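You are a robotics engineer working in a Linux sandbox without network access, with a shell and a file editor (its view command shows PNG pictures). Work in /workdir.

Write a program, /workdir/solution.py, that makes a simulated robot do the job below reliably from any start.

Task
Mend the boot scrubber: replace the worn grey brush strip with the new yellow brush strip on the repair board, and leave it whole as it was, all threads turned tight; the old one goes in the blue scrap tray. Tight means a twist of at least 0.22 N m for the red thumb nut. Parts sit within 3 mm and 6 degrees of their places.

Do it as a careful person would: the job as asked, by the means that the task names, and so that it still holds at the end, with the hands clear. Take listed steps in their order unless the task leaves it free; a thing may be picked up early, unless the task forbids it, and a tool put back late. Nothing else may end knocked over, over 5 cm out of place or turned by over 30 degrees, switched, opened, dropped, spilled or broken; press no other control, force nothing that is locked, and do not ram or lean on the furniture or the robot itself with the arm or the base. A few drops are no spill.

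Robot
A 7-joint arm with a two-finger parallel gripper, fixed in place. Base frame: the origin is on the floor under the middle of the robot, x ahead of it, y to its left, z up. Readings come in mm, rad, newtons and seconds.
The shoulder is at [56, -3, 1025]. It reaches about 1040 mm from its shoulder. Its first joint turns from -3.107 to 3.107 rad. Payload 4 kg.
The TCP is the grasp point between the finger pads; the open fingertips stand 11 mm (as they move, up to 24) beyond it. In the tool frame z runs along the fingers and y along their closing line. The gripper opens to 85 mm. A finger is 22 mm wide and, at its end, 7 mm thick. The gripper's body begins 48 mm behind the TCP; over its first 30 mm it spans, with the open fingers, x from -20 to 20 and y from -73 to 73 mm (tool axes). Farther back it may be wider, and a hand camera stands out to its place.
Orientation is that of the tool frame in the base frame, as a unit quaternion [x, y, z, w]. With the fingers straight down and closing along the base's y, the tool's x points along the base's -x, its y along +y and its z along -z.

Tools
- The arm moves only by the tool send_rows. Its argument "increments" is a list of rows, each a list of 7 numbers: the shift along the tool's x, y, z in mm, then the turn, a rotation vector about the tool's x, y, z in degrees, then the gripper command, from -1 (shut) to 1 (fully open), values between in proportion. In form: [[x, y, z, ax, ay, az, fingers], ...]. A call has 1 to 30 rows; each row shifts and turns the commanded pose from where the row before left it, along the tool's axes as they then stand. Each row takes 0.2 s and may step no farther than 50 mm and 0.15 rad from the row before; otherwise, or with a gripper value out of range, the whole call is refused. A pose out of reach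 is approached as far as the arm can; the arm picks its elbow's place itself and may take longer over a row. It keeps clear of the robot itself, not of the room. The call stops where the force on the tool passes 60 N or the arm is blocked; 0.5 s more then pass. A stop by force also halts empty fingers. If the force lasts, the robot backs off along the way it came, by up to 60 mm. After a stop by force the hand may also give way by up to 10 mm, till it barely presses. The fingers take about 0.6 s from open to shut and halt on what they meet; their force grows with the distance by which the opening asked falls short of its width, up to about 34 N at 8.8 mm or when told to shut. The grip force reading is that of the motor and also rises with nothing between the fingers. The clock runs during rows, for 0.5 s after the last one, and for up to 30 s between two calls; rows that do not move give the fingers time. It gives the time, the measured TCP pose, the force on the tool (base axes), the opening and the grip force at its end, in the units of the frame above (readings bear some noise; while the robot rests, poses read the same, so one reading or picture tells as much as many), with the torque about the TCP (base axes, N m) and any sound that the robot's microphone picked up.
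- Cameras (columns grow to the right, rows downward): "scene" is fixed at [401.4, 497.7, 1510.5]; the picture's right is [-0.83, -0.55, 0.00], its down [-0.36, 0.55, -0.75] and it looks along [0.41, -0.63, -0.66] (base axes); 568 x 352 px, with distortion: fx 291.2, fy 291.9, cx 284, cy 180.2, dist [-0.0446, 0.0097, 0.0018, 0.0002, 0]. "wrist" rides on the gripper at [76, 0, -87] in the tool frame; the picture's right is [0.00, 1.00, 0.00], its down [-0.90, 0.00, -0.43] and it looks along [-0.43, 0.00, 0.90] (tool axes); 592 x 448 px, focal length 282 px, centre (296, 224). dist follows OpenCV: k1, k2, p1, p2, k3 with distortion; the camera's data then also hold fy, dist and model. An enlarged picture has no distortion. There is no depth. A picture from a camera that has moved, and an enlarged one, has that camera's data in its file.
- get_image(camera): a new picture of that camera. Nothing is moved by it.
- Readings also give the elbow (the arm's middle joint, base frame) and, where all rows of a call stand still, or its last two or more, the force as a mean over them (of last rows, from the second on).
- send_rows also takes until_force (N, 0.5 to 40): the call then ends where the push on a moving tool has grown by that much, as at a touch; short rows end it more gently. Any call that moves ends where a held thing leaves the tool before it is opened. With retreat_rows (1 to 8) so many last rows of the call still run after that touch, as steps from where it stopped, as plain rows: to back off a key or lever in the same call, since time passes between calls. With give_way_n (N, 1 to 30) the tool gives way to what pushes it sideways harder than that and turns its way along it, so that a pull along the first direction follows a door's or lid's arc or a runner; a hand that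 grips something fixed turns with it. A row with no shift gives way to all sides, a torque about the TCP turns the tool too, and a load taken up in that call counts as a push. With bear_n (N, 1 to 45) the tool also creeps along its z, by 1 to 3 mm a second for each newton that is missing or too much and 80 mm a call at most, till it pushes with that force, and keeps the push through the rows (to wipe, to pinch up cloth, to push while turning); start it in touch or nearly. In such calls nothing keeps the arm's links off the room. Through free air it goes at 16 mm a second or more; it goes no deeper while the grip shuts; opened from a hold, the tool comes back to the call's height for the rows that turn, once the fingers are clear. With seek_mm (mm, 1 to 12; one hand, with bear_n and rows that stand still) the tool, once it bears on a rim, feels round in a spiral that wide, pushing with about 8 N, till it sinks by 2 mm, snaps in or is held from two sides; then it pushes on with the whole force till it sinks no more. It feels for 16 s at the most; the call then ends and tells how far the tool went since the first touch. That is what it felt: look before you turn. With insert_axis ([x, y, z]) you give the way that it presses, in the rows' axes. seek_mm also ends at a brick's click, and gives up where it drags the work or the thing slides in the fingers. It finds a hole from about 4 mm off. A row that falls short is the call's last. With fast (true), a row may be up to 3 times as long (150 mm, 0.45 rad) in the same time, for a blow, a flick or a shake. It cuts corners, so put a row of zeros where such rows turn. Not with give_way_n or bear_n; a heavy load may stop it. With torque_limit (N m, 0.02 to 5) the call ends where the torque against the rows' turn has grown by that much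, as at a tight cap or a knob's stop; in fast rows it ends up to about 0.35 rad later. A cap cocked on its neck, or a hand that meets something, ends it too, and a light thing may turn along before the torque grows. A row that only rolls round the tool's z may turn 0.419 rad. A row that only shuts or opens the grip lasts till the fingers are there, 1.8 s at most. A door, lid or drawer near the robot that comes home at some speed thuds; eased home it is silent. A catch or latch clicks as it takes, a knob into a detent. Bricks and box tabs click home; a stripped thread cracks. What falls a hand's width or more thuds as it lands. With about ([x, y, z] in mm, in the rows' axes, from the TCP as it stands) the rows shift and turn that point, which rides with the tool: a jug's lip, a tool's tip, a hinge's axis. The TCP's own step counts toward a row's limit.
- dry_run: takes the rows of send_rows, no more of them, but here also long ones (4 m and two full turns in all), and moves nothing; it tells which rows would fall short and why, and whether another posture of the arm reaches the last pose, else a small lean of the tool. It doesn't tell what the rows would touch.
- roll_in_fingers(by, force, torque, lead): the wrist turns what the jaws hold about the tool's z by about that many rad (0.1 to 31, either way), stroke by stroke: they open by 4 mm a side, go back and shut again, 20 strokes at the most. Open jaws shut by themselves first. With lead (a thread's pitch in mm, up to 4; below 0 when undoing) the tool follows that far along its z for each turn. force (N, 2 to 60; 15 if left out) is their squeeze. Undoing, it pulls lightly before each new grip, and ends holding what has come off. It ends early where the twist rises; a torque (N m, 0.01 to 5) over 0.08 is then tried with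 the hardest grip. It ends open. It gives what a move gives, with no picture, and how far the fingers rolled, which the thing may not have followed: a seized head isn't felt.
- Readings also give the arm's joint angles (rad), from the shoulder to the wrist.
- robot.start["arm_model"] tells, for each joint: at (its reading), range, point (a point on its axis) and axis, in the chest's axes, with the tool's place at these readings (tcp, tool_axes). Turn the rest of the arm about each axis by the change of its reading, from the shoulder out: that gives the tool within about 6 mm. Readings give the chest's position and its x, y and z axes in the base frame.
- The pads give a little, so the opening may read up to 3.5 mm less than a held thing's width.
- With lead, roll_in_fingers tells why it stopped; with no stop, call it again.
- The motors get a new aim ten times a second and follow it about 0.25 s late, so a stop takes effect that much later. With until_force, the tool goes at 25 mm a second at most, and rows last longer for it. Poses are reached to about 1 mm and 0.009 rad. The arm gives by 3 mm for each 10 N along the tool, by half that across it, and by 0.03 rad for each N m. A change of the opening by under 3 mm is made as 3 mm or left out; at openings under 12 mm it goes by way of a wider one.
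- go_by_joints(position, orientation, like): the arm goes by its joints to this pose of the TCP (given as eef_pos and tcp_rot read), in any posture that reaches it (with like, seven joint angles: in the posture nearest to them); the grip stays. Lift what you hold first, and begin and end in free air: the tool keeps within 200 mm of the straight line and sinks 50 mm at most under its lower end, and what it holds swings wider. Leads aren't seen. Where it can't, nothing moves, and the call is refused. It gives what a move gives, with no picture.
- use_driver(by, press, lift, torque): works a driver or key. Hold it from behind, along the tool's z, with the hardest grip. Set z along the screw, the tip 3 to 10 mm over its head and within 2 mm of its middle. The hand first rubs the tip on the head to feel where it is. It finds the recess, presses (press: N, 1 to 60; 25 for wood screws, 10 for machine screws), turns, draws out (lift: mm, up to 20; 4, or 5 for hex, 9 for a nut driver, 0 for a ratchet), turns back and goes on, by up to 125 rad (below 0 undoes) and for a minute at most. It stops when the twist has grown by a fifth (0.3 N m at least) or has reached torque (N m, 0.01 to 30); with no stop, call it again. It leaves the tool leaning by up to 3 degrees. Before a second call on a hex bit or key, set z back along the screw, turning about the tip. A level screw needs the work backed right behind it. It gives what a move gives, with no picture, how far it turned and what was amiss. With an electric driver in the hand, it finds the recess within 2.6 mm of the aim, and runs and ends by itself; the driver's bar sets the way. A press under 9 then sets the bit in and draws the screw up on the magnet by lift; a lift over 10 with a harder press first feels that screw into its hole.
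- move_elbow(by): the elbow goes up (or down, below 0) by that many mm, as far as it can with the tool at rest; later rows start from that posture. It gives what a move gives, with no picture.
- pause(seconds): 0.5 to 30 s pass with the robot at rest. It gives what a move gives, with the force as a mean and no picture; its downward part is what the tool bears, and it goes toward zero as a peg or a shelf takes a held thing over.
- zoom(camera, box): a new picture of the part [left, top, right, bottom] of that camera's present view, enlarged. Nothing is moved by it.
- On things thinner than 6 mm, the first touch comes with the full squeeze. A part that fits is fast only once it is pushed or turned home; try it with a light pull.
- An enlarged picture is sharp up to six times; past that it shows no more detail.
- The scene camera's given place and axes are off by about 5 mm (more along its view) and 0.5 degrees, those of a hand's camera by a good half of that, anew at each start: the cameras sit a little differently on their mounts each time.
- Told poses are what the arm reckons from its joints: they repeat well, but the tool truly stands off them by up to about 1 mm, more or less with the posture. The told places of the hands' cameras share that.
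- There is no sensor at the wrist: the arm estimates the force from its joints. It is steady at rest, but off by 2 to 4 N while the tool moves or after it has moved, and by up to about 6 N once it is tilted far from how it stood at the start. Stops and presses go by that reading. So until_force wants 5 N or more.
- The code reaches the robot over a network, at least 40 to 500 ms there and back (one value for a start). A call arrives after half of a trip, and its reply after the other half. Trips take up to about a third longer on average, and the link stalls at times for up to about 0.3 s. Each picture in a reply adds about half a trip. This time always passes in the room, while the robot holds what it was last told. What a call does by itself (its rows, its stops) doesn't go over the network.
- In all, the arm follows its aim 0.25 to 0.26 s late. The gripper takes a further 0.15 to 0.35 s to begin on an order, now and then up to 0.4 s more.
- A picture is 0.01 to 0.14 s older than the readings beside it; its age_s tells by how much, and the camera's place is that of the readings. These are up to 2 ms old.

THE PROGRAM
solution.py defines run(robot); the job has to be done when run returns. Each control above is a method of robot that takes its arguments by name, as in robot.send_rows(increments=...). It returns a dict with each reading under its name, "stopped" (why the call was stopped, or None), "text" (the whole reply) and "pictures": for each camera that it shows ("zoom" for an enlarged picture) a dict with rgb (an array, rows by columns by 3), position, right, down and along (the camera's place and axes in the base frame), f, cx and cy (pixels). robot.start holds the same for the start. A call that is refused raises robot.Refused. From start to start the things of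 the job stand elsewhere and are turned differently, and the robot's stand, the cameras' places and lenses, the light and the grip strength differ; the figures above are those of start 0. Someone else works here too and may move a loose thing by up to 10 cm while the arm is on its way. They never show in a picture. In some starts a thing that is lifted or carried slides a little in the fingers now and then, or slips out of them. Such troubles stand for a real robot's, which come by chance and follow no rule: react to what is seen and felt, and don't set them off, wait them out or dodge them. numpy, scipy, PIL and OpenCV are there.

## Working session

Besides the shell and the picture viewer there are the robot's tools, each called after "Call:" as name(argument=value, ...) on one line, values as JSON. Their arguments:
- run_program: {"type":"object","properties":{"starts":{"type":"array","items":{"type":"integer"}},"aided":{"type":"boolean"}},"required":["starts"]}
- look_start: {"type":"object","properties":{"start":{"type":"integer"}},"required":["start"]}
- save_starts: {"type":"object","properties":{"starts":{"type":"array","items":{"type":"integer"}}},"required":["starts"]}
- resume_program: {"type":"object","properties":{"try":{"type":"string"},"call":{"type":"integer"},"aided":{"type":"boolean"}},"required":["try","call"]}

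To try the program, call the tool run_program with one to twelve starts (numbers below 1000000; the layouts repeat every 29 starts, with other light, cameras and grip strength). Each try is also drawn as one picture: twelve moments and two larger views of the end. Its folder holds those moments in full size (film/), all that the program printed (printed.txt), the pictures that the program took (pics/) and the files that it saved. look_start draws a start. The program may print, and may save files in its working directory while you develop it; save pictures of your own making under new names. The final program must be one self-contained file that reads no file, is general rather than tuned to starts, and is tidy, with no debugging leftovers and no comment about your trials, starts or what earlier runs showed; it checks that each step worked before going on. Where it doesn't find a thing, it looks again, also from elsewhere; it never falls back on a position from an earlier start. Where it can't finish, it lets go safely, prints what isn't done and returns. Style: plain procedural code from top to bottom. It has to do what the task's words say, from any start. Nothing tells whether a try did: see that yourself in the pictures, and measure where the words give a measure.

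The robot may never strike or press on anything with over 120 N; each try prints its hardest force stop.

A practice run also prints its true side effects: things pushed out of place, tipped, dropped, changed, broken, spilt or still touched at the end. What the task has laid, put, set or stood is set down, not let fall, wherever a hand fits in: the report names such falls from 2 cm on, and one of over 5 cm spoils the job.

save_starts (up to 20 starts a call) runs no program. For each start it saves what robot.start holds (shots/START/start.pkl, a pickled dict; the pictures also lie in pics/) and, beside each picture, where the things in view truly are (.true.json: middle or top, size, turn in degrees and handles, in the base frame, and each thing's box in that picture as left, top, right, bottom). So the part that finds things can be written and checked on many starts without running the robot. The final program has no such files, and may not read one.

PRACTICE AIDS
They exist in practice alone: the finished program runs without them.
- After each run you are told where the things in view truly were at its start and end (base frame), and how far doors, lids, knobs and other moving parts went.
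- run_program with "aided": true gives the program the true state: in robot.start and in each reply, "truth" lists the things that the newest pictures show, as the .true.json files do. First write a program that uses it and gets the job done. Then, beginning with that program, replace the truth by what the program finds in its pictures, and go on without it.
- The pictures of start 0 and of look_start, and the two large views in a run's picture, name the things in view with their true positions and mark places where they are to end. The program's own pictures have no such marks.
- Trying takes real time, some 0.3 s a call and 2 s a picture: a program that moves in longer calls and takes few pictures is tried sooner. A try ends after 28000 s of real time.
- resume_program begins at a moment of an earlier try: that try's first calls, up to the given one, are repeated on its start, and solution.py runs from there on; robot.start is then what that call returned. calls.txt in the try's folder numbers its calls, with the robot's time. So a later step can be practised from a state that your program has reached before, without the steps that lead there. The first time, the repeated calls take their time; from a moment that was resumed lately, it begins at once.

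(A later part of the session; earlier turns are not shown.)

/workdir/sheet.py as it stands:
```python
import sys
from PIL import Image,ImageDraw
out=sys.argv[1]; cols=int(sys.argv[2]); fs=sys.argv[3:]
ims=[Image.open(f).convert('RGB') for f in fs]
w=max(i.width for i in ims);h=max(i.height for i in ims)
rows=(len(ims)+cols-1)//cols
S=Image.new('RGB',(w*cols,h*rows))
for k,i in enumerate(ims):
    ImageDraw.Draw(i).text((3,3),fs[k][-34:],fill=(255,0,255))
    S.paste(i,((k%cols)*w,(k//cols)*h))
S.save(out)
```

Call:
run_program(starts=[7], aided=true)

```text
start 7: the program ran to its end; ended at 63 s after 52 calls; force stops 0; side effects: none; picture: runs/006_start7/film.png
truly, at the start (base frame, mm): yellow brush strip middle [669.0, -90.0, 786.0], turned -90.0 degrees; yellow brush strip middle [637.0, 82.0, 778.0], turned -11.0 degrees; yellow brush strip middle [777.0, -90.0, 786.0], turned -90.0 degrees; yellow brush strip middle [831.0, -90.0, 786.0], turned -90.0 degrees; black side brush middle [750.0, -6.0, 821.0], turned -90.0 degrees; black side brush middle [750.0, -175.0, 821.0], turned 90.0 degrees; red thumb nut middle [750.0, 5.0, 865.0], turned -90.0 degrees; red thumb nut middle [750.0, -185.0, 865.0], turned -90.0 degrees; worn grey brush strip middle [723.0, -90.0, 785.0], turned -90.0 degrees; scrap tray top [725.0, 188.0, 763.0], turned -90.0 degrees
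truly, at the end (base frame, mm): yellow brush strip middle [669.0, -90.0, 786.0], turned -90.0 degrees; yellow brush strip middle [637.0, 82.0, 778.0], turned -11.0 degrees; yellow brush strip middle [777.0, -90.0, 786.0], turned -90.0 degrees; yellow brush strip middle [831.0, -90.0, 786.0], turned -90.0 degrees; black side brush middle [750.0, -6.0, 821.0], turned -90.0 degrees; black side brush middle [750.0, -175.0, 821.0], turned 90.0 degrees; red thumb nut middle [750.0, 5.0, 865.0], turned -90.0 degrees; red thumb nut middle [750.0, -185.0, 865.0], turned -90.0 degrees; worn grey brush strip middle [723.0, -90.0, 785.0], turned -90.0 degrees; scrap tray top [725.0, 188.0, 763.0], turned -90.0 degrees; beige rag middle [692.0, -569.0, 767.0], its own corners [[703.0, -575.0, 753.0], [775.0, -616.0, 753.0], [624.0, -672.0, 757.0], [620.0, -529.0, 753.0]], 38% lying open; repair board middle [725.0, -90.0, 754.0], turned -90.0 degrees; boot scrubber frame middle [750.0, -90.0, 813.0], turned -90.0 degrees; black-bristled shoe brush middle [831.0, -531.0, 768.0], turned -108.0 degrees; left black boot middle [1026.0, -547.0, 835.0], turned 1.0 degrees
ne []
go [ 620 -330  800] t 50.0 pos [619.7, -329.9, 799.6] q [1.0, 0.0, 0.001, 0.001] F [0.7, -0.4, 0.4] T [0.12, 0.06, 0.08] open 33.9 0.0 j [-0.576, 1.044, -0.103, 0.953, 0.098, 1.147, 0.483] stop None []
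go [ 620 -330  800] t 51.6 pos [620.3, -330.4, 800.2] q [1.0, 0.0, 0.001, -0.004] F [0.5, -0.2, 0.8] T [0.15, 0.07, 0.04] open 17.1 0.0 j [-0.579, 1.047, -0.106, 0.942, 0.093, 1.157, 0.489] stop None []
go [ 620 -330  760] t 54.8 pos [619.8, -329.5, 783.3] q [1.0, 0.0, 0.001, 0.0] F [-0.5, 0.2, 2.3] T [0.0, -0.04, 0.04] open 17.1 0.1 j [-0.574, 1.063, -0.101, 0.963, 0.098, 1.117, 0.482] stop stopped in row 13: the force on the tool changed by as much as was asked; the commanded pose now lies on the row's line, as far along as the tool got []
pause t 55.9 pos [620.1, -329.8, 783.3] q [1.0, 0.0, 0.001, 0.001] F [-0.1, -0.2, 1.5] T [-0.02, -0.08, 0.03] open 17.1 0.1 j [-0.574, 1.063, -0.101, 0.965, 0.098, 1.115, 0.482] stop None []
go [ 620 -330  800] t 56.6 pos [619.7, -330.2, 799.6] q [1.0, 0.0, -0.004, 0.001] F [-0.1, 1.1, -0.2] T [-0.19, -0.02, 0.07] open 17.1 0.0 j [-0.571, 1.049, -0.099, 0.939, 0.098, 1.162, 0.482] stop None []
go [ 620 -330  800] t 58.2 pos [620.2, -329.8, 800.6] q [1.0, 0.0, 0.001, 0.0] F [0.0, 1.2, 0.3] T [-0.13, -0.06, 0.07] open 0.0 23.0 j [-0.574, 1.044, -0.101, 0.949, 0.096, 1.15, 0.483] stop None []
go [ 620 -330  760] t 61.5 pos [619.8, -329.7, 783.1] q [1.0, 0.0, 0.0, 0.0] F [-0.6, 1.2, 1.4] T [-0.24, 0.07, 0.09] open 0.0 19.9 j [-0.574, 1.065, -0.099, 0.963, 0.096, 1.117, 0.483] stop stopped in row 13: the force on the tool changed by as much as was asked; the commanded pose now lies on the row's line, as far along as the tool got []
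pause t 62.6 pos [620.1, -329.9, 783.1] q [1.0, 0.0, 0.001, 0.0] F [0.1, 0.9, 0.8] T [-0.24, 0.07, 0.1] open 0.0 20.1 j [-0.574, 1.065, -0.099, 0.963, 0.096, 1.117, 0.482] stop None []
go [ 620 -330  800] t 63.4 pos [620.1, -329.8, 799.2] q [1.0, 0.0, 0.001, 0.0] F [0.0, -0.4, -0.7] T [0.04, 0.05, 0.11] open 0.0 22.3 j [-0.574, 1.045, -0.101, 0.951, 0.094, 1.148, 0.483] stop None []
time: 63.4
eef_pos: [620.1, -329.8, 799.2]
tcp_rot: [1.0, 0.0, 0.001, 0.0]
force: [0.0, -0.4, -0.7]
ft_torque: [0.04, 0.05, 0.11]
opening: 0.0
grasp_force: 22.3
joint angles: [-0.574, 1.045, -0.101, 0.951, 0.094, 1.148, 0.483]
elbow: [361.9, -201.9, 1236.9]
joints allow a turn about the tool's z of: [4.014, -2.967]
chest position: [0.0, -0.0, 1024.9]
chest axes: [[1.0, 0.0, 0.0], [0.0, 1.0, 0.0], [0.0, 0.0, 1.0]]
```

```bash
cd /workdir; cut -c1-260 runs/006_start7/printed.txt | head -70; python3 sheet.py tmp/a.png 3 $(ls runs/006_start7/pics/*wrist.png | tail -n 7)
```

```text
gbj t 8.4 pos [550.0, -90.1, 1050.0] q [1.0, -0.001, 0.0, 0.0] F [0.1, -0.3, 0.4] T [0.08, 0.05, 0.13] open 85.0 0.1 j [-0.284, 0.469, -0.171, 1.241, 0.079, 1.438, 0.12] stop None []
time: 8.4
eef_pos: [550.0, -90.1, 1050.0]
tcp_rot: [1.0, -0.001, 0.0, 0.0]
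force: [0.1, -0.3, 0.4]
ft_torque: [0.08, 0.05, 0.13]
opening: 85.0
grasp_force: 0.1
joint angles: [-0.284, 0.469, -0.171, 1.241, 0.079, 1.438, 0.12]
elbow: [240.1, -58.1, 1401.0]
chest position: [0.0, -0.0, 1024.9]
chest axes: [[1.0, 0.0, 0.0], [0.0, 1.0, 0.0], [0.0, 0.0, 1.0]]
zero t 9.5 pos [550.0, -90.1, 1050.2] q [1.0, -0.001, 0.0, 0.0] F [0.1, -0.3, 0.4] T [0.08, 0.04, 0.13] open 85.0 0.1 j [-0.284, 0.468, -0.171, 1.241, 0.079, 1.438, 0.12] stop None []
zero t 10.2 pos [550.0, -90.1, 1050.2] q [1.0, -0.001, 0.0, 0.0] F [0.1, -0.3, 0.4] T [0.07, 0.04, 0.13] open 85.0 0.1 j [-0.284, 0.468, -0.171, 1.241, 0.079, 1.438, 0.12] stop None []
zero t 11.0 pos [550.0, -90.1, 1050.2] q [1.0, -0.001, 0.0, 0.0] F [0.2, -0.4, 0.4] T [0.1, 0.06, 0.12] open 85.0 0.0 j [-0.284, 0.468, -0.171, 1.241, 0.079, 1.438, 0.12] stop None []
go [ 600 -150 1000] t 12.2 pos [600.9, -150.0, 999.3] q [1.0, -0.001, -0.002, -0.001] F [1.6, 0.8, -0.6] T [-0.23, 0.25, -0.05] open 85.0 0.2 j [-0.346, 0.651, -0.145, 1.093, 0.087, 1.408, 0.213] stop None []
go [ 600 -150 1000] t 13.1 pos [599.6, -149.7, 1001.1] q [1.0, 0.003, 0.0, 0.0] F [1.7, 0.7, -0.4] T [-0.19, 0.21, 0.03] open 85.0 0.0 j [-0.346, 0.644, -0.147, 1.1, 0.089, 1.405, 0.222] stop None []
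go [ 600 -150 1000] t 13.8 pos [599.6, -149.9, 999.8] q [1.0, -0.001, 0.0, 0.0] F [1.5, 0.4, -0.3] T [-0.14, 0.15, 0.04] open 85.0 0.0 j [-0.346, 0.644, -0.145, 1.103, 0.089, 1.401, 0.213] stop None []
go [ 600 -150 1000] t 14.6 pos [599.6, -149.9, 999.7] q [1.0, -0.001, 0.0, 0.0] F [1.4, 0.4, -0.4] T [-0.15, 0.16, 0.03] open 85.0 0.0 j [-0.346, 0.644, -0.145, 1.103, 0.089, 1.401, 0.213] stop None []
0.3 t 15.3 pos [600.4, -149.7, 999.9] q [1.0, -0.001, 0.0, 0.0] F [1.3, 0.2, -0.3] T [-0.05, 0.13, 0.07] open 85.0 0.0 j [-0.344, 0.646, -0.145, 1.098, 0.089, 1.403, 0.211] stop None []
0.3 t 16.1 pos [600.4, -149.8, 1000.0] q [1.0, -0.001, 0.0, 0.0] F [1.2, 0.1, -0.1] T [-0.02, 0.14, 0.08] open 85.0 0.0 j [-0.344, 0.646, -0.145, 1.098, 0.089, 1.403, 0.213] stop None []
0.3 t 16.9 pos [600.4, -149.8, 1000.0] q [1.0, -0.001, 0.0, 0.0] F [1.2, 0.2, -0.1] T [-0.03, 0.13, 0.08] open 85.0 0.0 j [-0.344, 0.646, -0.145, 1.098, 0.089, 1.403, 0.213] stop None []
0.3 t 17.6 pos [601.6, -149.5, 999.6] q [1.0, -0.001, 0.0, 0.0] F [0.9, 0.1, -0.2] T [-0.02, 0.06, 0.09] open 85.0 0.0 j [-0.342, 0.649, -0.145, 1.093, 0.089, 1.405, 0.211] stop None []
0.1deg t 18.4 pos [601.6, -149.5, 999.7] q [1.0, -0.001, 0.0, 0.0] F [0.9, 0.1, -0.2] T [-0.02, 0.07, 0.1] open 85.0 0.1 j [-0.342, 0.649, -0.145, 1.093, 0.089, 1.405, 0.211] stop None []
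0.1deg t 19.1 pos [601.5, -149.5, 999.7] q [1.0, -0.001, 0.0, 0.0] F [0.9, 0.1, -0.2] T [-0.03, 0.06, 0.09] open 85.0 0.0 j [-0.342, 0.649, -0.145, 1.093, 0.089, 1.405, 0.211] stop None []
0.1deg t 19.9 pos [601.6, -149.5, 999.7] q [1.0, -0.001, 0.0, 0.0] F [0.9, 0.1, -0.2] T [-0.02, 0.07, 0.09] open 85.0 0.0 j [-0.342, 0.649, -0.145, 1.093, 0.089, 1.405, 0.211] stop None []
0.1deg t 20.7 pos [601.6, -149.5, 999.7] q [1.0, -0.001, 0.0, 0.0] F [0.9, 0.1, -0.1] T [-0.02, 0.08, 0.09] open 85.0 0.2 j [-0.342, 0.649, -0.145, 1.093, 0.089, 1.405, 0.211] stop None []
go [ 700 -185  930] t 22.0 pos [699.9, -185.1, 930.3] q [1.0, 0.0, 0.0, -0.004] F [0.9, -1.2, 1.2] T [0.0, 0.14, 0.12] open 85.0 0.0 j [-0.319, 1.0, -0.117, 0.618, 0.091, 1.529, 0.251] stop None []
900 every row is in reach
895 every row is in reach
890 every row is in reach
885 every row is in reach
go [ 750 -185  900] t 23.9 pos [749.1, -184.7, 899.2] q [1.0, 0.0, 0.003, 0.001] F [0.2, -0.3, 0.5] T [-0.01, 0.06, 0.07] open 85.0 0.1 j [-0.265, 1.309, -0.091, 0.024, 0.089, 1.805, 0.262] stop None []
go [ 750 -185  900] t 24.9 pos [748.7, -184.3, 900.6] q [1.0, 0.0, 0.003, 0.001] F [0.4, 0.1, 0.4] T [-0.1, 0.08, 0.11] open 85.0 0.1 j [-0.265, 1.307, -0.091, 0.023, 0.089, 1.805, 0.262] stop None []
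go [ 700 -185  930] t 26.4 pos [701.6, -185.9, 930.6] q [1.0, 0.0, -0.004, -0.002] F [0.1, -0.4, -0.1] T [0.08, -0.05, 0.11] open 85.0 0.1 j [-0.316, 1.014, -0.117, 0.585, 0.096, 1.553, 0.251] stop None []
go [ 620 -330  930] t 27.9 pos [621.6, -330.4, 930.7] q [1.0, 0.001, -0.002, 0.001] F [0.0, 0.3, -0.7] T [-0.04, -0.03, -0.01] open 85.0 0.0 j [-0.571, 0.944, -0.119, 0.735, 0.099, 1.468, 0.492] stop None []
go [ 620 -330  800] t 30.1 pos [620.5, -329.7, 799.4] q [1.0, 0.001, 0.003, 0.002] F [0.5, -0.5, -0.4] T [0.06, 0.11, 0.17] open 85.0 0.1 j [-0.576, 1.042, -0.108, 0.956, 0.103, 1.141, 0.48] stop None []
go [ 620 -330  760] t 34.6 pos [620.2, -330.6, 770.0] q [1.0, 0.0, -0.002, 0.0] F [0.6, 0.6, 1.6] T [-0.07, 0.31, 0.12] open 85.0 0.1 j [-0.576, 1.087, -0.105, 0.956, 0.105, 1.107, 0.48] stop stopped in row 19: the force on the tool changed by as much as was a
pause t 35.7 pos [620.1, -330.8, 770.0] q [1.0, 0.0, -0.002, -0.001] F [1.1, -0.5, 0.4] T [-0.03, 0.31, 0.14] open 85.0 0.3 j [-0.576, 1.087, -0.105, 0.956, 0.103, 1.107, 0.48] stop None []
go [ 620 -330  800] t 36.6 pos [619.8, -328.8, 800.6] q [1.0, 0.0, 0.001, 0.001] F [1.2, -0.9, 0.4] T [0.11, 0.31, 0.2] open 85.0 0.1 j [-0.574, 1.04, -0.106, 0.956, 0.101, 1.147, 0.48] stop None []
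go [ 620 -330  800] t 38.1 pos [620.1, -330.1, 799.1] q [1.0, 0.0, 0.001, 0.001] F [1.3, -0.8, -0.3] T [0.11, 0.19, 0.15] open 55.3 0.0 j [-0.576, 1.045, -0.106, 0.951, 0.101, 1.147, 0.482] stop None []
go [ 620 -330  760] t 41.5 pos [620.6, -330.9, 779.5] q [1.0, -0.001, 0.0, -0.004] F [0.2, -0.2, 1.2] T [0.09, 0.06, 0.07] open 55.3 0.0 j [-0.579, 1.077, -0.106, 0.949, 0.098, 1.124, 0.485] stop stopped in row 13: the force on the tool changed by as much as w
pause t 42.5 pos [620.1, -330.6, 779.6] q [1.0, 0.0, 0.0, -0.004] F [0.0, -0.7, 0.2] T [0.13, 0.04, 0.09] open 55.3 0.3 j [-0.579, 1.075, -0.106, 0.953, 0.098, 1.122, 0.485] stop None []
go [ 620 -330  800] t 43.4 pos [620.0, -329.9, 799.4] q [1.0, 0.0, 0.001, 0.001] F [0.4, -0.4, 0.4] T [0.11, 0.09, 0.07] open 55.3 0.0 j [-0.576, 1.044, -0.105, 0.951, 0.099, 1.147, 0.482] stop None []
go [ 620 -330  800] t 45.0 pos [620.2, -330.0, 800.7] q [1.0, 0.0, 0.001, 0.001] F [0.2, -0.3, 0.2] T [0.06, 0.07, 0.03] open 34.3 0.1 j [-0.576, 1.044, -0.105, 0.951, 0.099, 1.15, 0.482] stop None []
go [ 620 -330  760] t 48.2 pos [620.2, -329.8, 782.3] q [1.0, 0.0, -0.004, 0.001] F [-0.4, 0.1, 2.1] T [-0.12, 0.02, 0.08] open 34.3 0.5 j [-0.571, 1.07, -0.099, 0.951, 0.101, 1.129, 0.478] stop stopped in row 13: the force on the tool changed by as much as wa
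pause t 49.2 pos [620.4, -329.9, 782.3] q [1.0, 0.0, -0.004, 0.001] F [0.1, -0.2, 1.8] T [-0.09, 0.03, 0.07] open 34.3 0.0 j [-0.571, 1.07, -0.099, 0.951, 0.101, 1.129, 0.478] stop None []
go [ 620 -330  800] t 50.0 pos [619.7, -329.9, 799.6] q [1.0, 0.0, 0.001, 0.001] F [0.7, -0.4, 0.4] T [0.12, 0.06, 0.08] open 33.9 0.0 j [-0.576, 1.044, -0.103, 0.953, 0.098, 1.147, 0.483] stop None []
go [ 620 -330  800] t 51.6 pos [620.3, -330.4, 800.2] q [1.0, 0.0, 0.001, -0.004] F [0.5, -0.2, 0.8] T [0.15, 0.07, 0.04] open 17.1 0.0 j [-0.579, 1.047, -0.106, 0.942, 0.093, 1.157, 0.489] stop None []
go [ 620 -330  760] t 54.8 pos [619.8, -329.5, 783.3] q [1.0, 0.0, 0.001, 0.0] F [-0.5, 0.2, 2.3] T [0.0, -0.04, 0.04] open 17.1 0.1 j [-0.574, 1.063, -0.101, 0.963, 0.098, 1.117, 0.482] stop stopped in row 13: the force on the tool changed by as much as was a
pause t 55.9 pos [620.1, -329.8, 783.3] q [1.0, 0.0, 0.001, 0.001] F [-0.1, -0.2, 1.5] T [-0.02, -0.08, 0.03] open 17.1 0.1 j [-0.574, 1.063, -0.101, 0.965, 0.098, 1.115, 0.482] stop None []
go [ 620 -330  800] t 56.6 pos [619.7, -330.2, 799.6] q [1.0, 0.0, -0.004, 0.001] F [-0.1, 1.1, -0.2] T [-0.19, -0.02, 0.07] open 17.1 0.0 j [-0.571, 1.049, -0.099, 0.939, 0.098, 1.162, 0.482] stop None []
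go [ 620 -330  800] t 58.2 pos [620.2, -329.8, 800.6] q [1.0, 0.0, 0.001, 0.0] F [0.0, 1.2, 0.3] T [-0.13, -0.06, 0.07] open 0.0 23.0 j [-0.574, 1.044, -0.101, 0.949, 0.096, 1.15, 0.483] stop None []
go [ 620 -330  760] t 61.5 pos [619.8, -329.7, 783.1] q [1.0, 0.0, 0.0, 0.0] F [-0.6, 1.2, 1.4] T [-0.24, 0.07, 0.09] open 0.0 19.9 j [-0.574, 1.065, -0.099, 0.963, 0.096, 1.117, 0.483] stop stopped in row 13: the force on the tool changed by as much as was as
pause t 62.6 pos [620.1, -329.9, 783.1] q [1.0, 0.0, 0.001, 0.0] F [0.1, 0.9, 0.8] T [-0.24, 0.07, 0.1] open 0.0 20.1 j [-0.574, 1.065, -0.099, 0.963, 0.096, 1.117, 0.482] stop None []
go [ 620 -330  800] t 63.4 pos [620.1, -329.8, 799.2] q [1.0, 0.0, 0.001, 0.0] F [0.0, -0.4, -0.7] T [0.04, 0.05, 0.11] open 0.0 22.3 j [-0.574, 1.045, -0.101, 0.951, 0.094, 1.148, 0.483] stop None []
time: 63.4
eef_pos: [620.1, -329.8, 799.2]
tcp_rot: [1.0, 0.0, 0.001, 0.0]
force: [0.0, -0.4, -0.7]
ft_torque: [0.04, 0.05, 0.11]
opening: 0.0
grasp_force: 22.3
joint angles: [-0.574, 1.045, -0.101, 0.951, 0.094, 1.148, 0.483]
elbow: [361.9, -201.9, 1236.9]
joints allow a turn about the tool's z of: [4.014, -2.967]
chest position: [0.0, -0.0, 1024.9]
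chest axes: [[1.0, 0.0, 0.0], [0.0, 1.0, 0.0], [0.0, 0.0, 1.0]]
```

View /workdir/tmp/a.png

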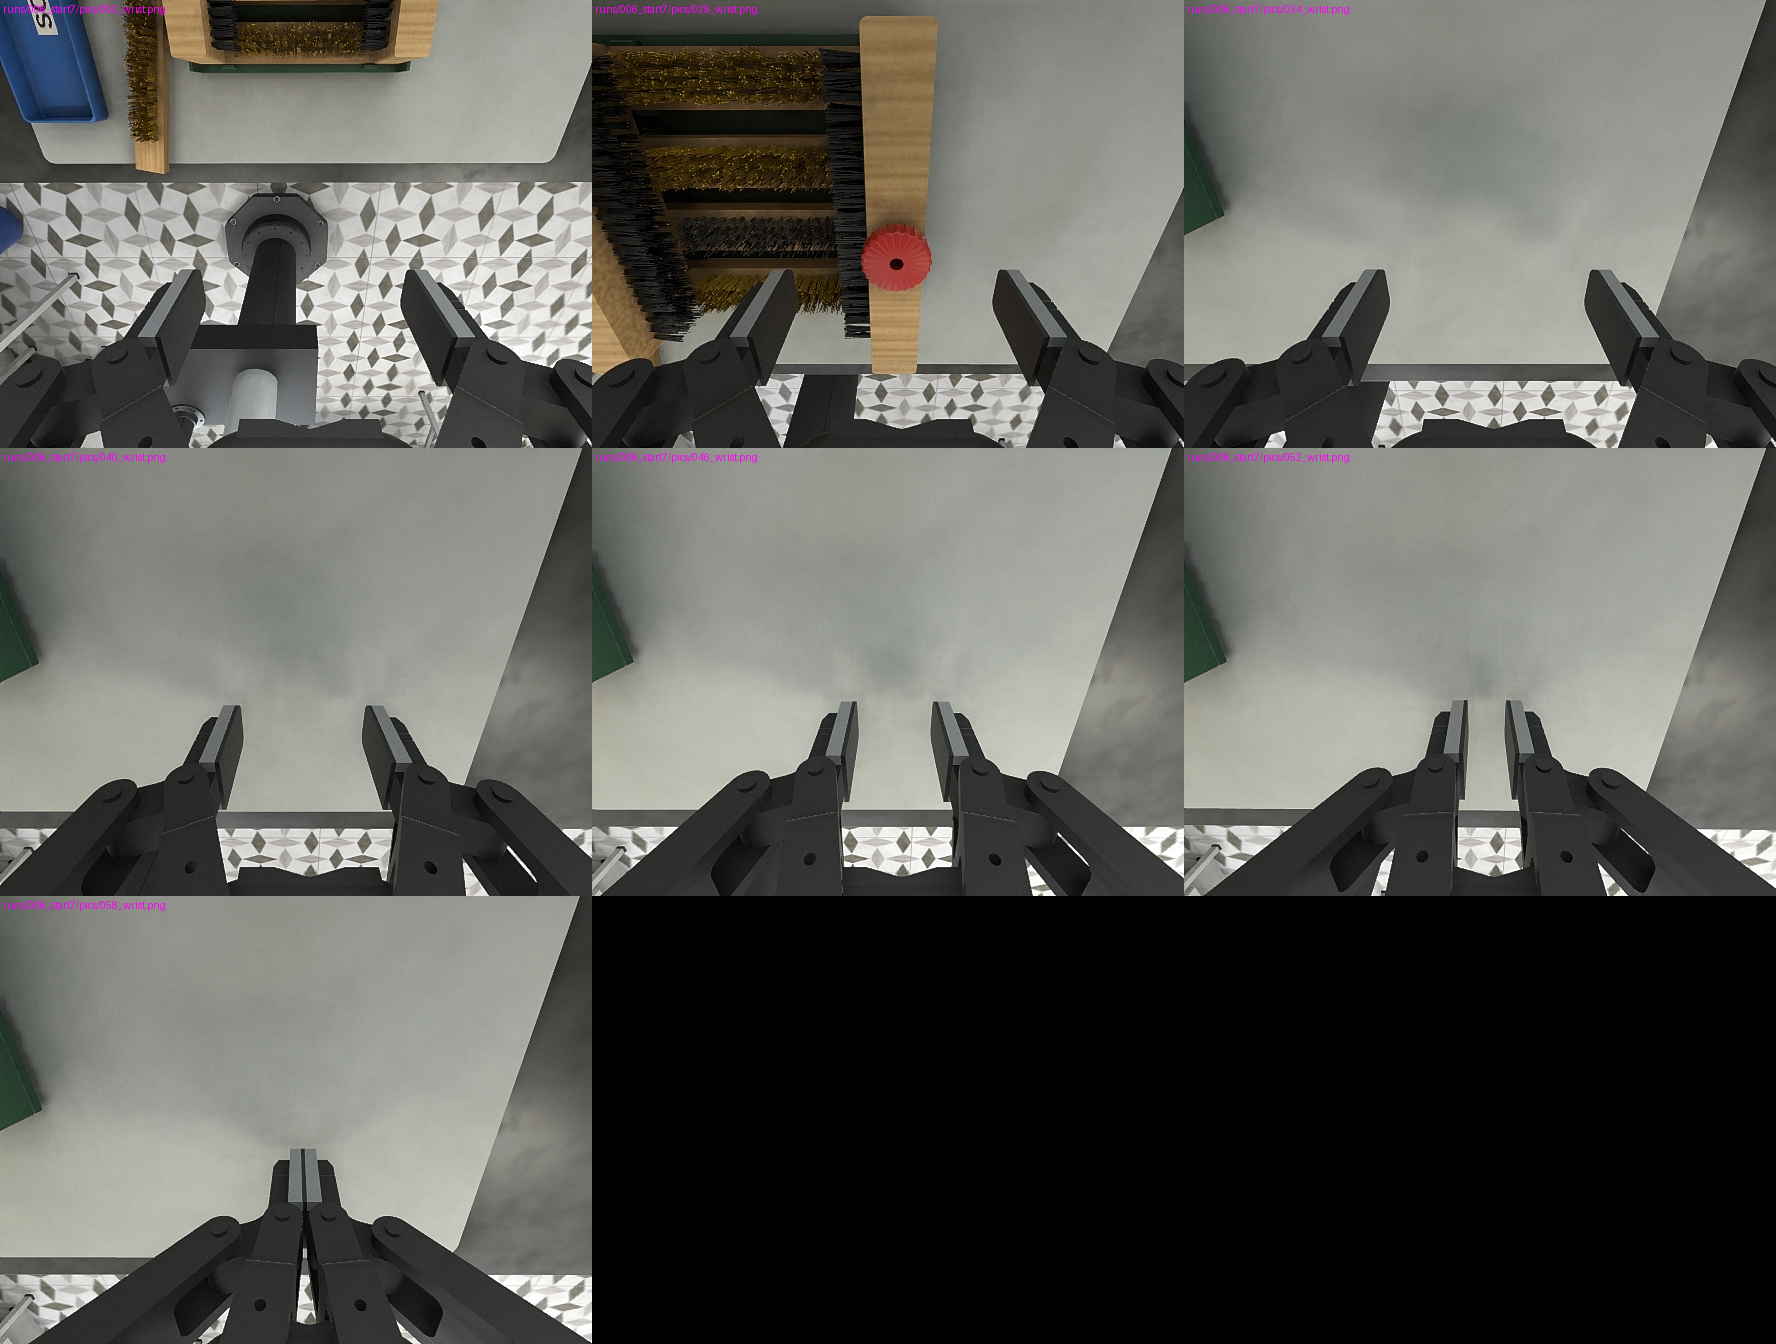

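```bash
cd /workdir; cat > lib.py <<'E'
import numpy as np, cv2
from scipy.spatial.transform import Rotation as Rot
def RD(yaw=0.0, lean=0.0):
    # yaw 0: tool x -> +base x (camera on the far side); lean>0: fingers point toward +x(base)
    return Rot.from_euler('y',-lean,degrees=True).as_matrix()@Rot.from_euler('z',yaw,degrees=True).as_matrix()@np.diag([1.,-1,-1])
def G(mm): return float(np.clip(mm/42.5-1,-1,1))
class Arm:
    def __init__(s,robot):
        s.r=robot; s.last=robot.start; s.sync(); s.g=-1.0 if s.last['grasp_force']>10 else G(s.last['opening'])
    def meas(s): return np.array(s.last['eef_pos'],float), Rot.from_quat(s.last['tcp_rot']).as_matrix()
    def sync(s): s.p,s.R=s.meas()
    def home(s,p=(550,-90,1050),R=None):
        R=RD() if R is None else R
        s.last=s.r.go_by_joints(position=list(p),orientation=Rot.from_matrix(R).as_quat().tolist(),like=[0,0.6,0,1.2,0,1.3,0]); s.p=np.array(p,float); s.R=R; s.show('home')
    def rows(s,p,R,step=40,ang=0.13,g=None):
        if g is None: g=s.g
        p=np.array(p,float)
        rv=Rot.from_matrix(s.R.T@R).as_rotvec()
        n=max(1,int(np.ceil(np.linalg.norm(p-s.p)/step)),int(np.ceil(np.linalg.norm(rv)/ang)))
        out=[];Rc=s.R.copy();dR=Rot.from_rotvec(rv/n).as_matrix()
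        for i in range(n):
            out.append([*map(float,Rc.T@(p-s.p)/n),*map(float,np.degrees(rv/n)),float(g)]);Rc=Rc@dR
        return out
    def go(s,p=None,R=None,step=40,g=None,hold=0,**kw):
        if R is None: R=s.R
        p=s.p if p is None else np.array(p,float)
        if g is not None: s.g=g
        rows=s.rows(p,R,step)+[[0,0,0,0,0,0,s.g]]*hold
        for i in range(0,len(rows),30):
            s.last=s.r.send_rows(increments=rows[i:i+30],**kw)
            if s.last['stopped']: break
        if s.last['stopped']:
            d=p-s.p; n=np.linalg.norm(d)
            if n>0: d=d/n; s.p=s.p+d*((s.meas()[0]-s.p)@d)
        else: s.p,s.R=p,R
        s.show('go %s'%np.round(p,1))
        return s.last
    def show(s,tag):
        l=s.last
        ex=[x for x in l['text'].split('\n') if not x.startswith(('time','eef','tcp','force','ft_','opening','grasp','joint','elbow','chest'))]
        print(tag,'t',l['time'],'pos',l['eef_pos'],'q',l['tcp_rot'],'F',l['force'],'T',l['ft_torque'],'open',l['opening'],l['grasp_force'],ex)
    def roll(s,**kw):
        s.last=s.r.roll_in_fingers(**kw); s.sync(); s.show('roll %s'%kw); return s.last
    def pic(s,names=()):
        r=s.r.get_image(camera='wrist')
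        for t in r.get('truth',[]):
            if any(n in t['name'] for n in names): print('    ',t['name'],t.get('centre'),t.get('yaw'),t.get('tilt'),t.get('foot_top_z'))
        return r['pictures']['wrist']
E
cat > solution.py <<'E'
import sys; sys.path.insert(0,'/workdir')
from lib import *
def run(robot):
    a=Arm(robot)
    a.home()
    a.go([650,-285,930],RD(),g=G(55))
    a.pic(['nut'])
    robot.zoom(camera='wrist',box=[246,190,346,270])
    a.go([650,-285,883],step=15,hold=1)
    a.pic(['nut'])
    for i in range(6):
        r=a.roll(by=-12.566,lead=-1.0,force=20)
        if i==0: print(r['text'], r.keys())
        a.pic(['nut','frame'])
        if r['opening']<37: break
E
```

```text
(no output)
```

Call:
run_program(starts=[0], aided=true)

```text
start 0: the program ran to its end; ended at 241 s after 14 calls; force stops 0; side effects: bs nut1 is still touched; picture: runs/007_start0/film.png
truly, at the start (base frame, mm): yellow brush strip middle [569.0, -190.0, 786.0], turned -90.0 degrees; yellow brush strip middle [625.0, -15.0, 778.0], turned 0.0 degrees; yellow brush strip middle [677.0, -190.0, 786.0], turned -90.0 degrees; yellow brush strip middle [731.0, -190.0, 786.0], turned -90.0 degrees; black side brush middle [650.0, -105.0, 821.0], turned -90.0 degrees; black side brush middle [650.0, -275.0, 821.0], turned 90.0 degrees; red thumb nut middle [650.0, -95.0, 865.0], turned -90.0 degrees; red thumb nut middle [650.0, -285.0, 865.0], turned -90.0 degrees; worn grey brush strip middle [623.0, -190.0, 785.0], turned -90.0 degrees; scrap tray top [625.0, 88.0, 763.0], turned -90.0 degrees
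truly, at the end (base frame, mm): yellow brush strip middle [569.0, -190.0, 786.0], turned -90.0 degrees; yellow brush strip middle [625.0, -15.0, 778.0], turned 0.0 degrees; yellow brush strip middle [677.0, -190.0, 786.0], turned -90.0 degrees; yellow brush strip middle [731.0, -190.0, 786.0], turned -90.0 degrees; black side brush middle [650.0, -106.0, 821.0], turned -90.0 degrees; black side brush middle [650.0, -275.0, 821.0], turned 90.0 degrees; red thumb nut middle [650.0, -95.0, 865.0], turned -90.0 degrees; red thumb nut middle [650.0, -285.0, 877.0], turned 52.0 degrees; worn grey brush strip middle [623.0, -190.0, 785.0], turned -90.0 degrees; scrap tray top [625.0, 88.0, 763.0], turned -90.0 degrees; boot scrubber frame middle [650.0, -190.0, 813.0], turned -90.0 degrees; repair board middle [625.0, -190.0, 754.0], turned -90.0 degrees; boot scrubber leaflet middle [941.0, -159.0, 883.0], turned -89.0 degrees; blue scrap tray middle [625.0, 88.0, 774.0], turned -90.0 degrees; beige rag middle [592.0, -669.0, 767.0], its own corners [[603.0, -675.0, 753.0], [675.0, -716.0, 753.0], [525.0, -771.0, 757.0], [520.0, -629.0, 753.0]], 38% lying open
0 [857.0, 874.0]
roll {'by': -12.566, 'lead': -1.0, 'force': 20} t 85.0 pos [650.3, -285.1, 885.2] q [1.0, -0.002, -0.003, -0.003] F [0.7, -2.0, -1.4] T [0.32, 0.06, -0.04] open 50.4 0.1 ['mean force: [0.58, -1.99, -1.37]', 'fingers rolled: -12.566', 'strokes: 6']
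time: 85.0
eef_pos: [650.3, -285.1, 885.2]
tcp_rot: [1.0, -0.002, -0.003, -0.003]
force: [0.7, -2.0, -1.4]
mean force: [0.58, -1.99, -1.37]
ft_torque: [0.32, 0.06, -0.04]
opening: 50.4
grasp_force: 0.1
joint angles: [-0.447, 0.983, 0.021, 0.791, -0.021, 1.377, 0.457]
elbow: [374.0, -155.8, 1258.0]
chest position: [0.0, -0.1, 1024.7]
chest axes: [[1.0, 0.0, 0.0], [0.0, 1.0, 0.0], [0.0, 0.0, 1.0]]
fingers rolled: -12.566
strokes: 6 dict_keys(['stopped', 'text', 'time', 'eef_pos', 'tcp_rot', 'force', 'mean force', 'ft_torque', 'opening', 'grasp_force', 'joint angles', 'elbow', 'chest position', 'chest axes', 'fingers rolled', 'strokes', 'truth', 'pictures'])
     red thumb nut [650.0, -95.0, 865.0] -90.0 0 [857.0, 874.0]
     red thumb nut [650.0, -285.0, 867.0] -91.0 0 [859.0, 876.0]
     boot scrubber frame [650.0, -190.0, 813.0] -90.0 0 [759.0, 866.0]
roll {'by': -12.566, 'lead': -1.0, 'force': 20} t 158.9 pos [650.6, -285.3, 887.6] q [1.0, -0.004, -0.01, -0.008] F [-0.8, -1.2, -0.2] T [0.18, -0.13, -0.11] open 50.9 0.0 ['mean force: [-0.73, -1.26, -0.19]', 'fingers rolled: -12.566', 'strokes: 6']
     red thumb nut [650.0, -95.0, 865.0] -90.0 0 [857.0, 874.0]
     red thumb nut [650.0, -285.0, 869.0] -91.0 0 [861.0, 878.0]
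     boot scrubber frame [650.0, -190.0, 813.0] -90.0 0 [759.0, 866.0]
roll {'by': -12.566, 'lead': -1.0, 'force': 20} t 221.9 pos [650.7, -285.5, 888.8] q [0.343, 0.939, -0.007, -0.015] F [-0.1, -2.0, 0.0] T [0.29, -0.06, 0.08] open 50.9 0.1 ['mean force: [-0.17, -1.73, -0.28]', 'fingers rolled: -11.868', 'strokes: 5']
     red thumb nut [650.0, -95.0, 865.0] -90.0 0 [857.0, 874.0]
     red thumb nut [650.0, -285.0, 871.0] -128.0 0 [863.0, 880.0]
     boot scrubber frame [650.0, -190.0, 813.0] -90.0 0 [759.0, 866.0]
roll {'by': -12.566, 'lead': -1.0, 'force': 20} t 241.0 pos [650.7, -285.1, 895.6] q [0.343, 0.939, -0.008, -0.015] F [1.6, -1.8, -4.1] T [0.29, 0.22, 0.0] open 34.1 34.0 ['fingers rolled: -3.142', 'strokes: 2', 'stopped: it has come off its thread and is still held']
     red thumb nut [650.0, -95.0, 865.0] -90.0 0 [857.0, 874.0]
     red thumb nut [650.0, -285.0, 877.0] 52.0 4 [867.0, 887.0]
     boot scrubber frame [650.0, -190.0, 813.0] -90.0 0 [759.0, 866.0]
```

```bash
cd /workdir; ls -l --time-style=full-iso runs/007_start0 runs/007_start0/pics | head -40; head -12 runs/007_start0/printed.txt | cut -c1-250; python3 sheet.py tmp/a.png 3 $(ls runs/007_start0/pics/*.png | tail -n 7)
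```

```text
runs/007_start0:
total 1464
-rw-r--r-- 1 agent agent     295 1970-01-01 00:00:00.000000000 +0000 calls.txt
drwxr-xr-x 2 agent agent    4096 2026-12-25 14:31:16.965424602 +0000 film
-rw-r--r-- 1 agent agent 1476010 1970-01-01 00:00:00.000000000 +0000 film.png
drwxr-xr-x 2 agent agent    4096 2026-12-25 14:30:57.619412833 +0000 pics
-rw-r--r-- 1 agent agent    3162 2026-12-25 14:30:57.625423895 +0000 printed.txt
-rw-r--r-- 1 agent agent     455 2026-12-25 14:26:57.461822398 +0000 solution.py

runs/007_start0/pics:
total 3240
-rw-r--r-- 1 agent agent    273 1970-01-01 00:00:00.000000000 +0000 000_scene.json
-rw-r--r-- 1 agent agent 335217 1970-01-01 00:00:00.000000000 +0000 000_scene.png
-rw-r--r-- 1 agent agent    194 1970-01-01 00:00:00.000000000 +0000 000_wrist.json
-rw-r--r-- 1 agent agent 362212 1970-01-01 00:00:00.000000000 +0000 000_wrist.png
-rw-r--r-- 1 agent agent    198 1970-01-01 00:00:00.000000000 +0000 004_wrist.json
-rw-r--r-- 1 agent agent 364933 1970-01-01 00:00:00.000000000 +0000 004_wrist.png
-rw-r--r-- 1 agent agent    199 1970-01-01 00:00:00.000000000 +0000 005_zoom.json
-rw-r--r-- 1 agent agent 292189 1970-01-01 00:00:00.000000000 +0000 005_zoom.png
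-rw-r--r-- 1 agent agent    194 1970-01-01 00:00:00.000000000 +0000 007_wrist.json
-rw-r--r-- 1 agent agent 367963 1970-01-01 00:00:00.000000000 +0000 007_wrist.png
-rw-r--r-- 1 agent agent    196 1970-01-01 00:00:00.000000000 +0000 010_wrist.json
-rw-r--r-- 1 agent agent 373317 1970-01-01 00:00:00.000000000 +0000 010_wrist.png
-rw-r--r-- 1 agent agent    198 1970-01-01 00:00:00.000000000 +0000 013_wrist.json
-rw-r--r-- 1 agent agent 370476 1970-01-01 00:00:00.000000000 +0000 013_wrist.png
-rw-r--r-- 1 agent agent    195 1970-01-01 00:00:00.000000000 +0000 016_wrist.json
-rw-r--r-- 1 agent agent 394228 1970-01-01 00:00:00.000000000 +0000 016_wrist.png
-rw-r--r-- 1 agent agent    197 1970-01-01 00:00:00.000000000 +0000 019_wrist.json
-rw-r--r-- 1 agent agent 397640 1970-01-01 00:00:00.000000000 +0000 019_wrist.png
home t 7.4 pos [550.1, -90.0, 1049.6] q [1.0, -0.001, 0.002, 0.0] F [-0.3, -0.6, -0.2] T [0.06, -0.01, 0.05] open 85.2 0.1 []
go [ 650. -285.  930.] t 9.4 pos [650.1, -285.5, 930.6] q [1.0, -0.001, -0.002, -0.002] F [-1.5, -1.2, 0.1] T [0.18, -0.18, -0.01] open 55.2 0.0 []
     red thumb nut [650.0, -95.0, 865.0] -90.0 0 [857.0, 874.0]
     red thumb nut [650.0, -285.0, 865.0] -90.0 0 [857.0, 874.0]
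go [ 650. -285.  883.] t 11.1 pos [649.9, -285.3, 882.8] q [1.0, -0.001, -0.001, -0.001] F [-0.1, -2.4, 0.7] T [0.18, 0.01, 0.04] open 55.2 0.0 []
     red thumb nut [650.0, -95.0, 865.0] -90.0 0 [857.0, 874.0]
     red thumb nut [650.0, -285.0, 865.0] -90.0 0 [857.0, 874.0]
roll {'by': -12.566, 'lead': -1.0, 'force': 20} t 85.0 pos [650.3, -285.1, 885.2] q [1.0, -0.002, -0.003, -0.003] F [0.7, -2.0, -1.4] T [0.32, 0.06, -0.04] open 50.4 0.1 ['mean force: [0.58, -1.99, -1.37]', 'fingers rolled: -12.566', 'strokes: 6']
time: 85.0
eef_pos: [650.3, -285.1, 885.2]
tcp_rot: [1.0, -0.002, -0.003, -0.003]
force: [0.7, -2.0, -1.4]
```

View /workdir/tmp/a.png

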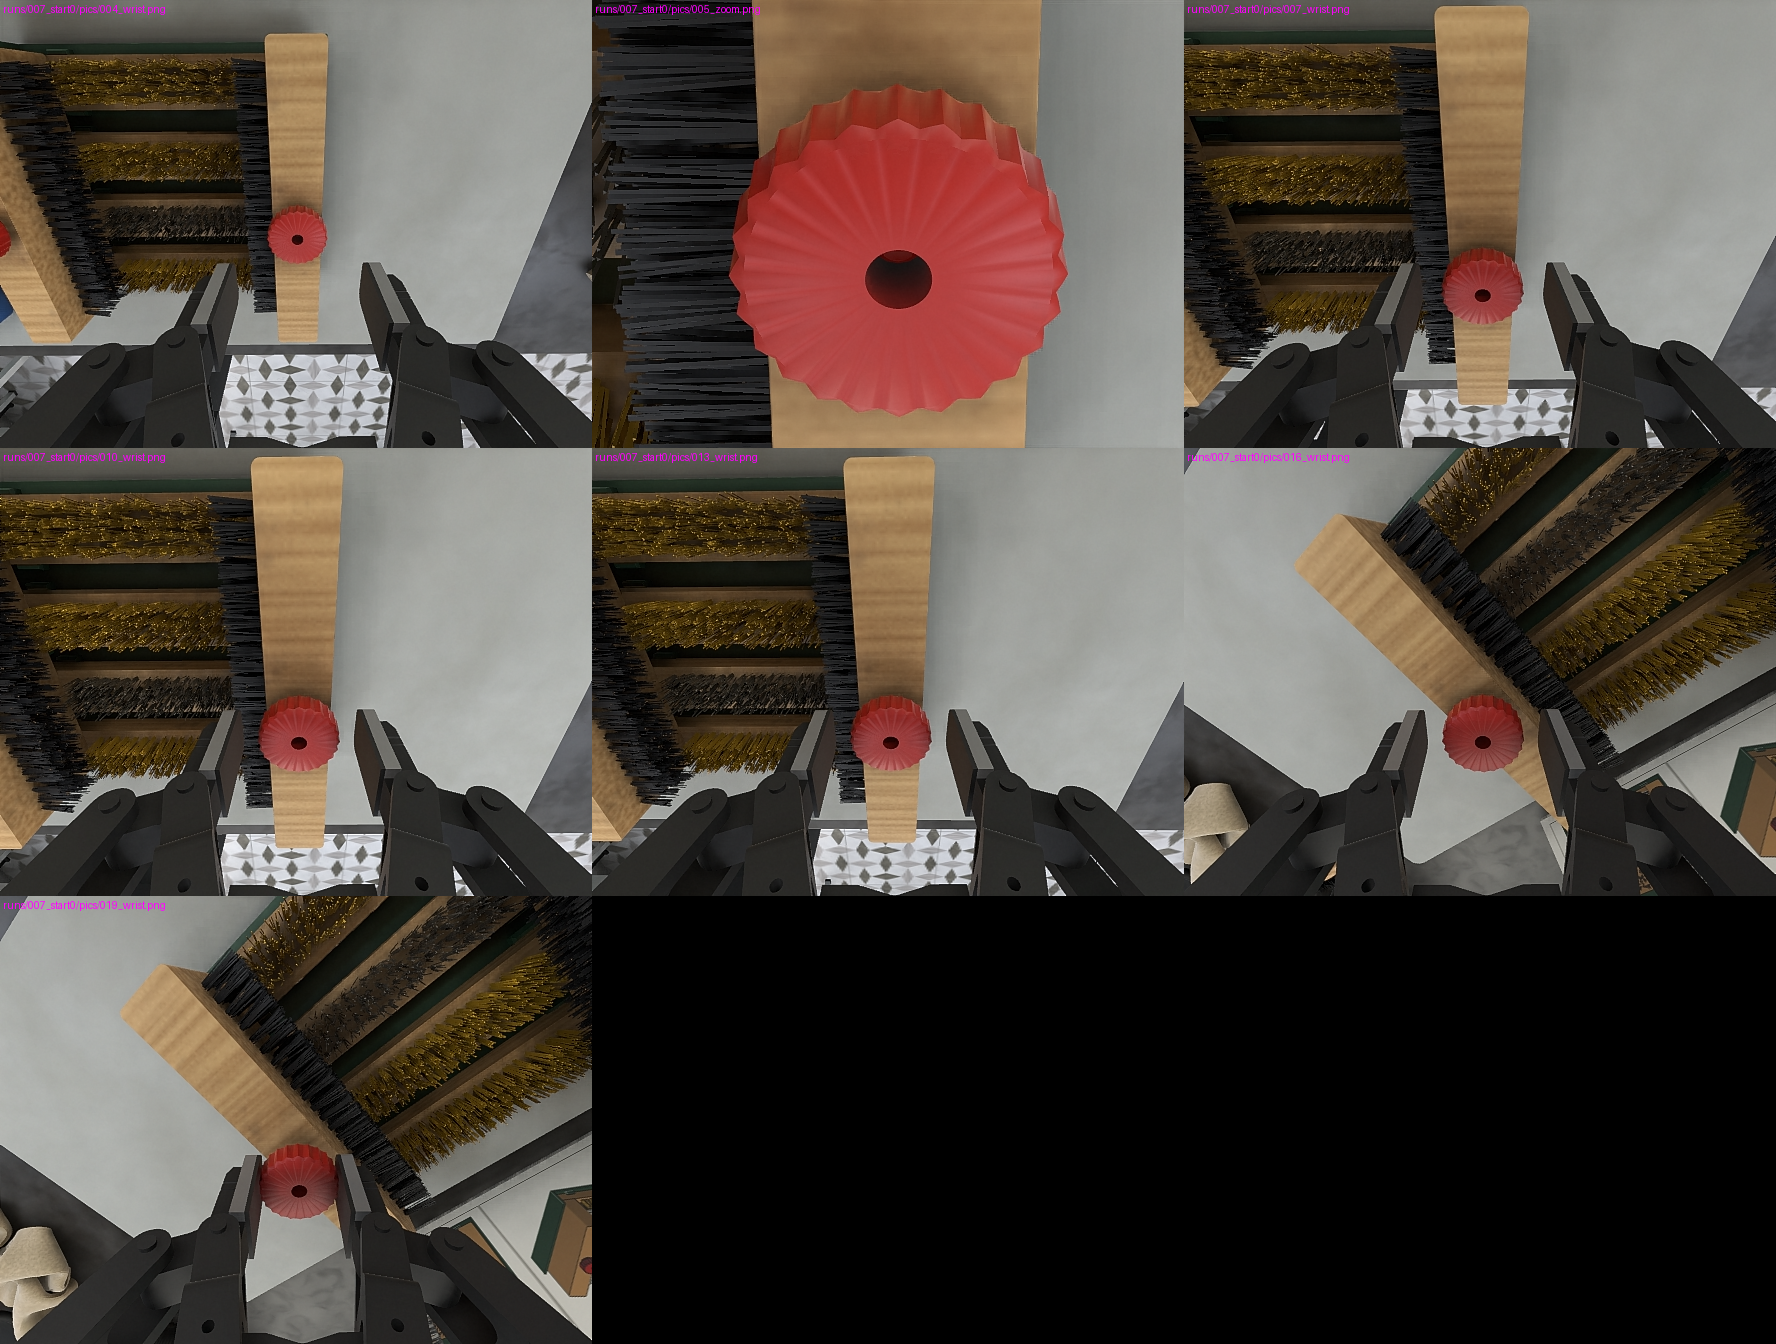

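```bash
cd /workdir; cat >> lib.py <<'E'
    def spin(s,deg,dz=0.0,g=None,pre=0,step=23.5,**kw):
        # deg>0: clockwise from above (tighten); dz along tool z
        if g is not None: s.g=g
        n=max(1,int(np.ceil(abs(deg)/step)))
        rows=[[0,0,0,0,0,0,s.g]]*pre+[[0,0,dz/n,0,0,deg/n,s.g]]*n
        s.last=s.r.send_rows(increments=rows,**kw)
        f=1.0
        if s.last['stopped']:
            a=np.degrees(Rot.from_matrix(s.R.T@s.meas()[1]).as_rotvec()[2]); f=((a*np.sign(deg)+10)%360-10)/abs(deg)
        s.p=s.p+s.R[:,2]*dz*f; s.R=s.R@Rot.from_euler('z',deg*f,degrees=True).as_matrix()
        s.show('spin %.1f'%(deg*f)); print('      j7',s.last['joint angles'][6]); return s.last
E
cat > solution.py <<'E'
import sys; sys.path.insert(0,'/workdir')
from lib import *
def run(robot):
    a=Arm(robot)
    a.home()
    a.go([650,-285,930],RD(),g=G(50))
    j7=a.last['joint angles'][6]
    a.spin(120)
    a.go([650,-285,883],step=15,hold=1)
    a.pic(['nut'])
    a.go(g=-1,hold=1)
    for i in range(10):
        a.spin(-2)
    a.pic(['nut'])
    a.spin(-280,-0.8)
    a.pic(['nut','frame'])
    for i in range(9):
        a.go(g=G(46))
        a.spin(300)
        a.go(g=-1)
        a.spin(-300,-300/360)
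        p=a.p.copy()
        if i>=3:
            r=a.go(p+[0,0,5],step=2,until_force=6)
            a.pic(['nut','frame'])
            if not r['stopped']: break
            a.go(p)
    a.go(a.p+[0,0,25],step=10)
    a.go(R=RD())
    a.pic(['nut','frame'])
    robot.zoom(camera='wrist',box=[246,250,346,330])
E
```

```text
(no output)
```

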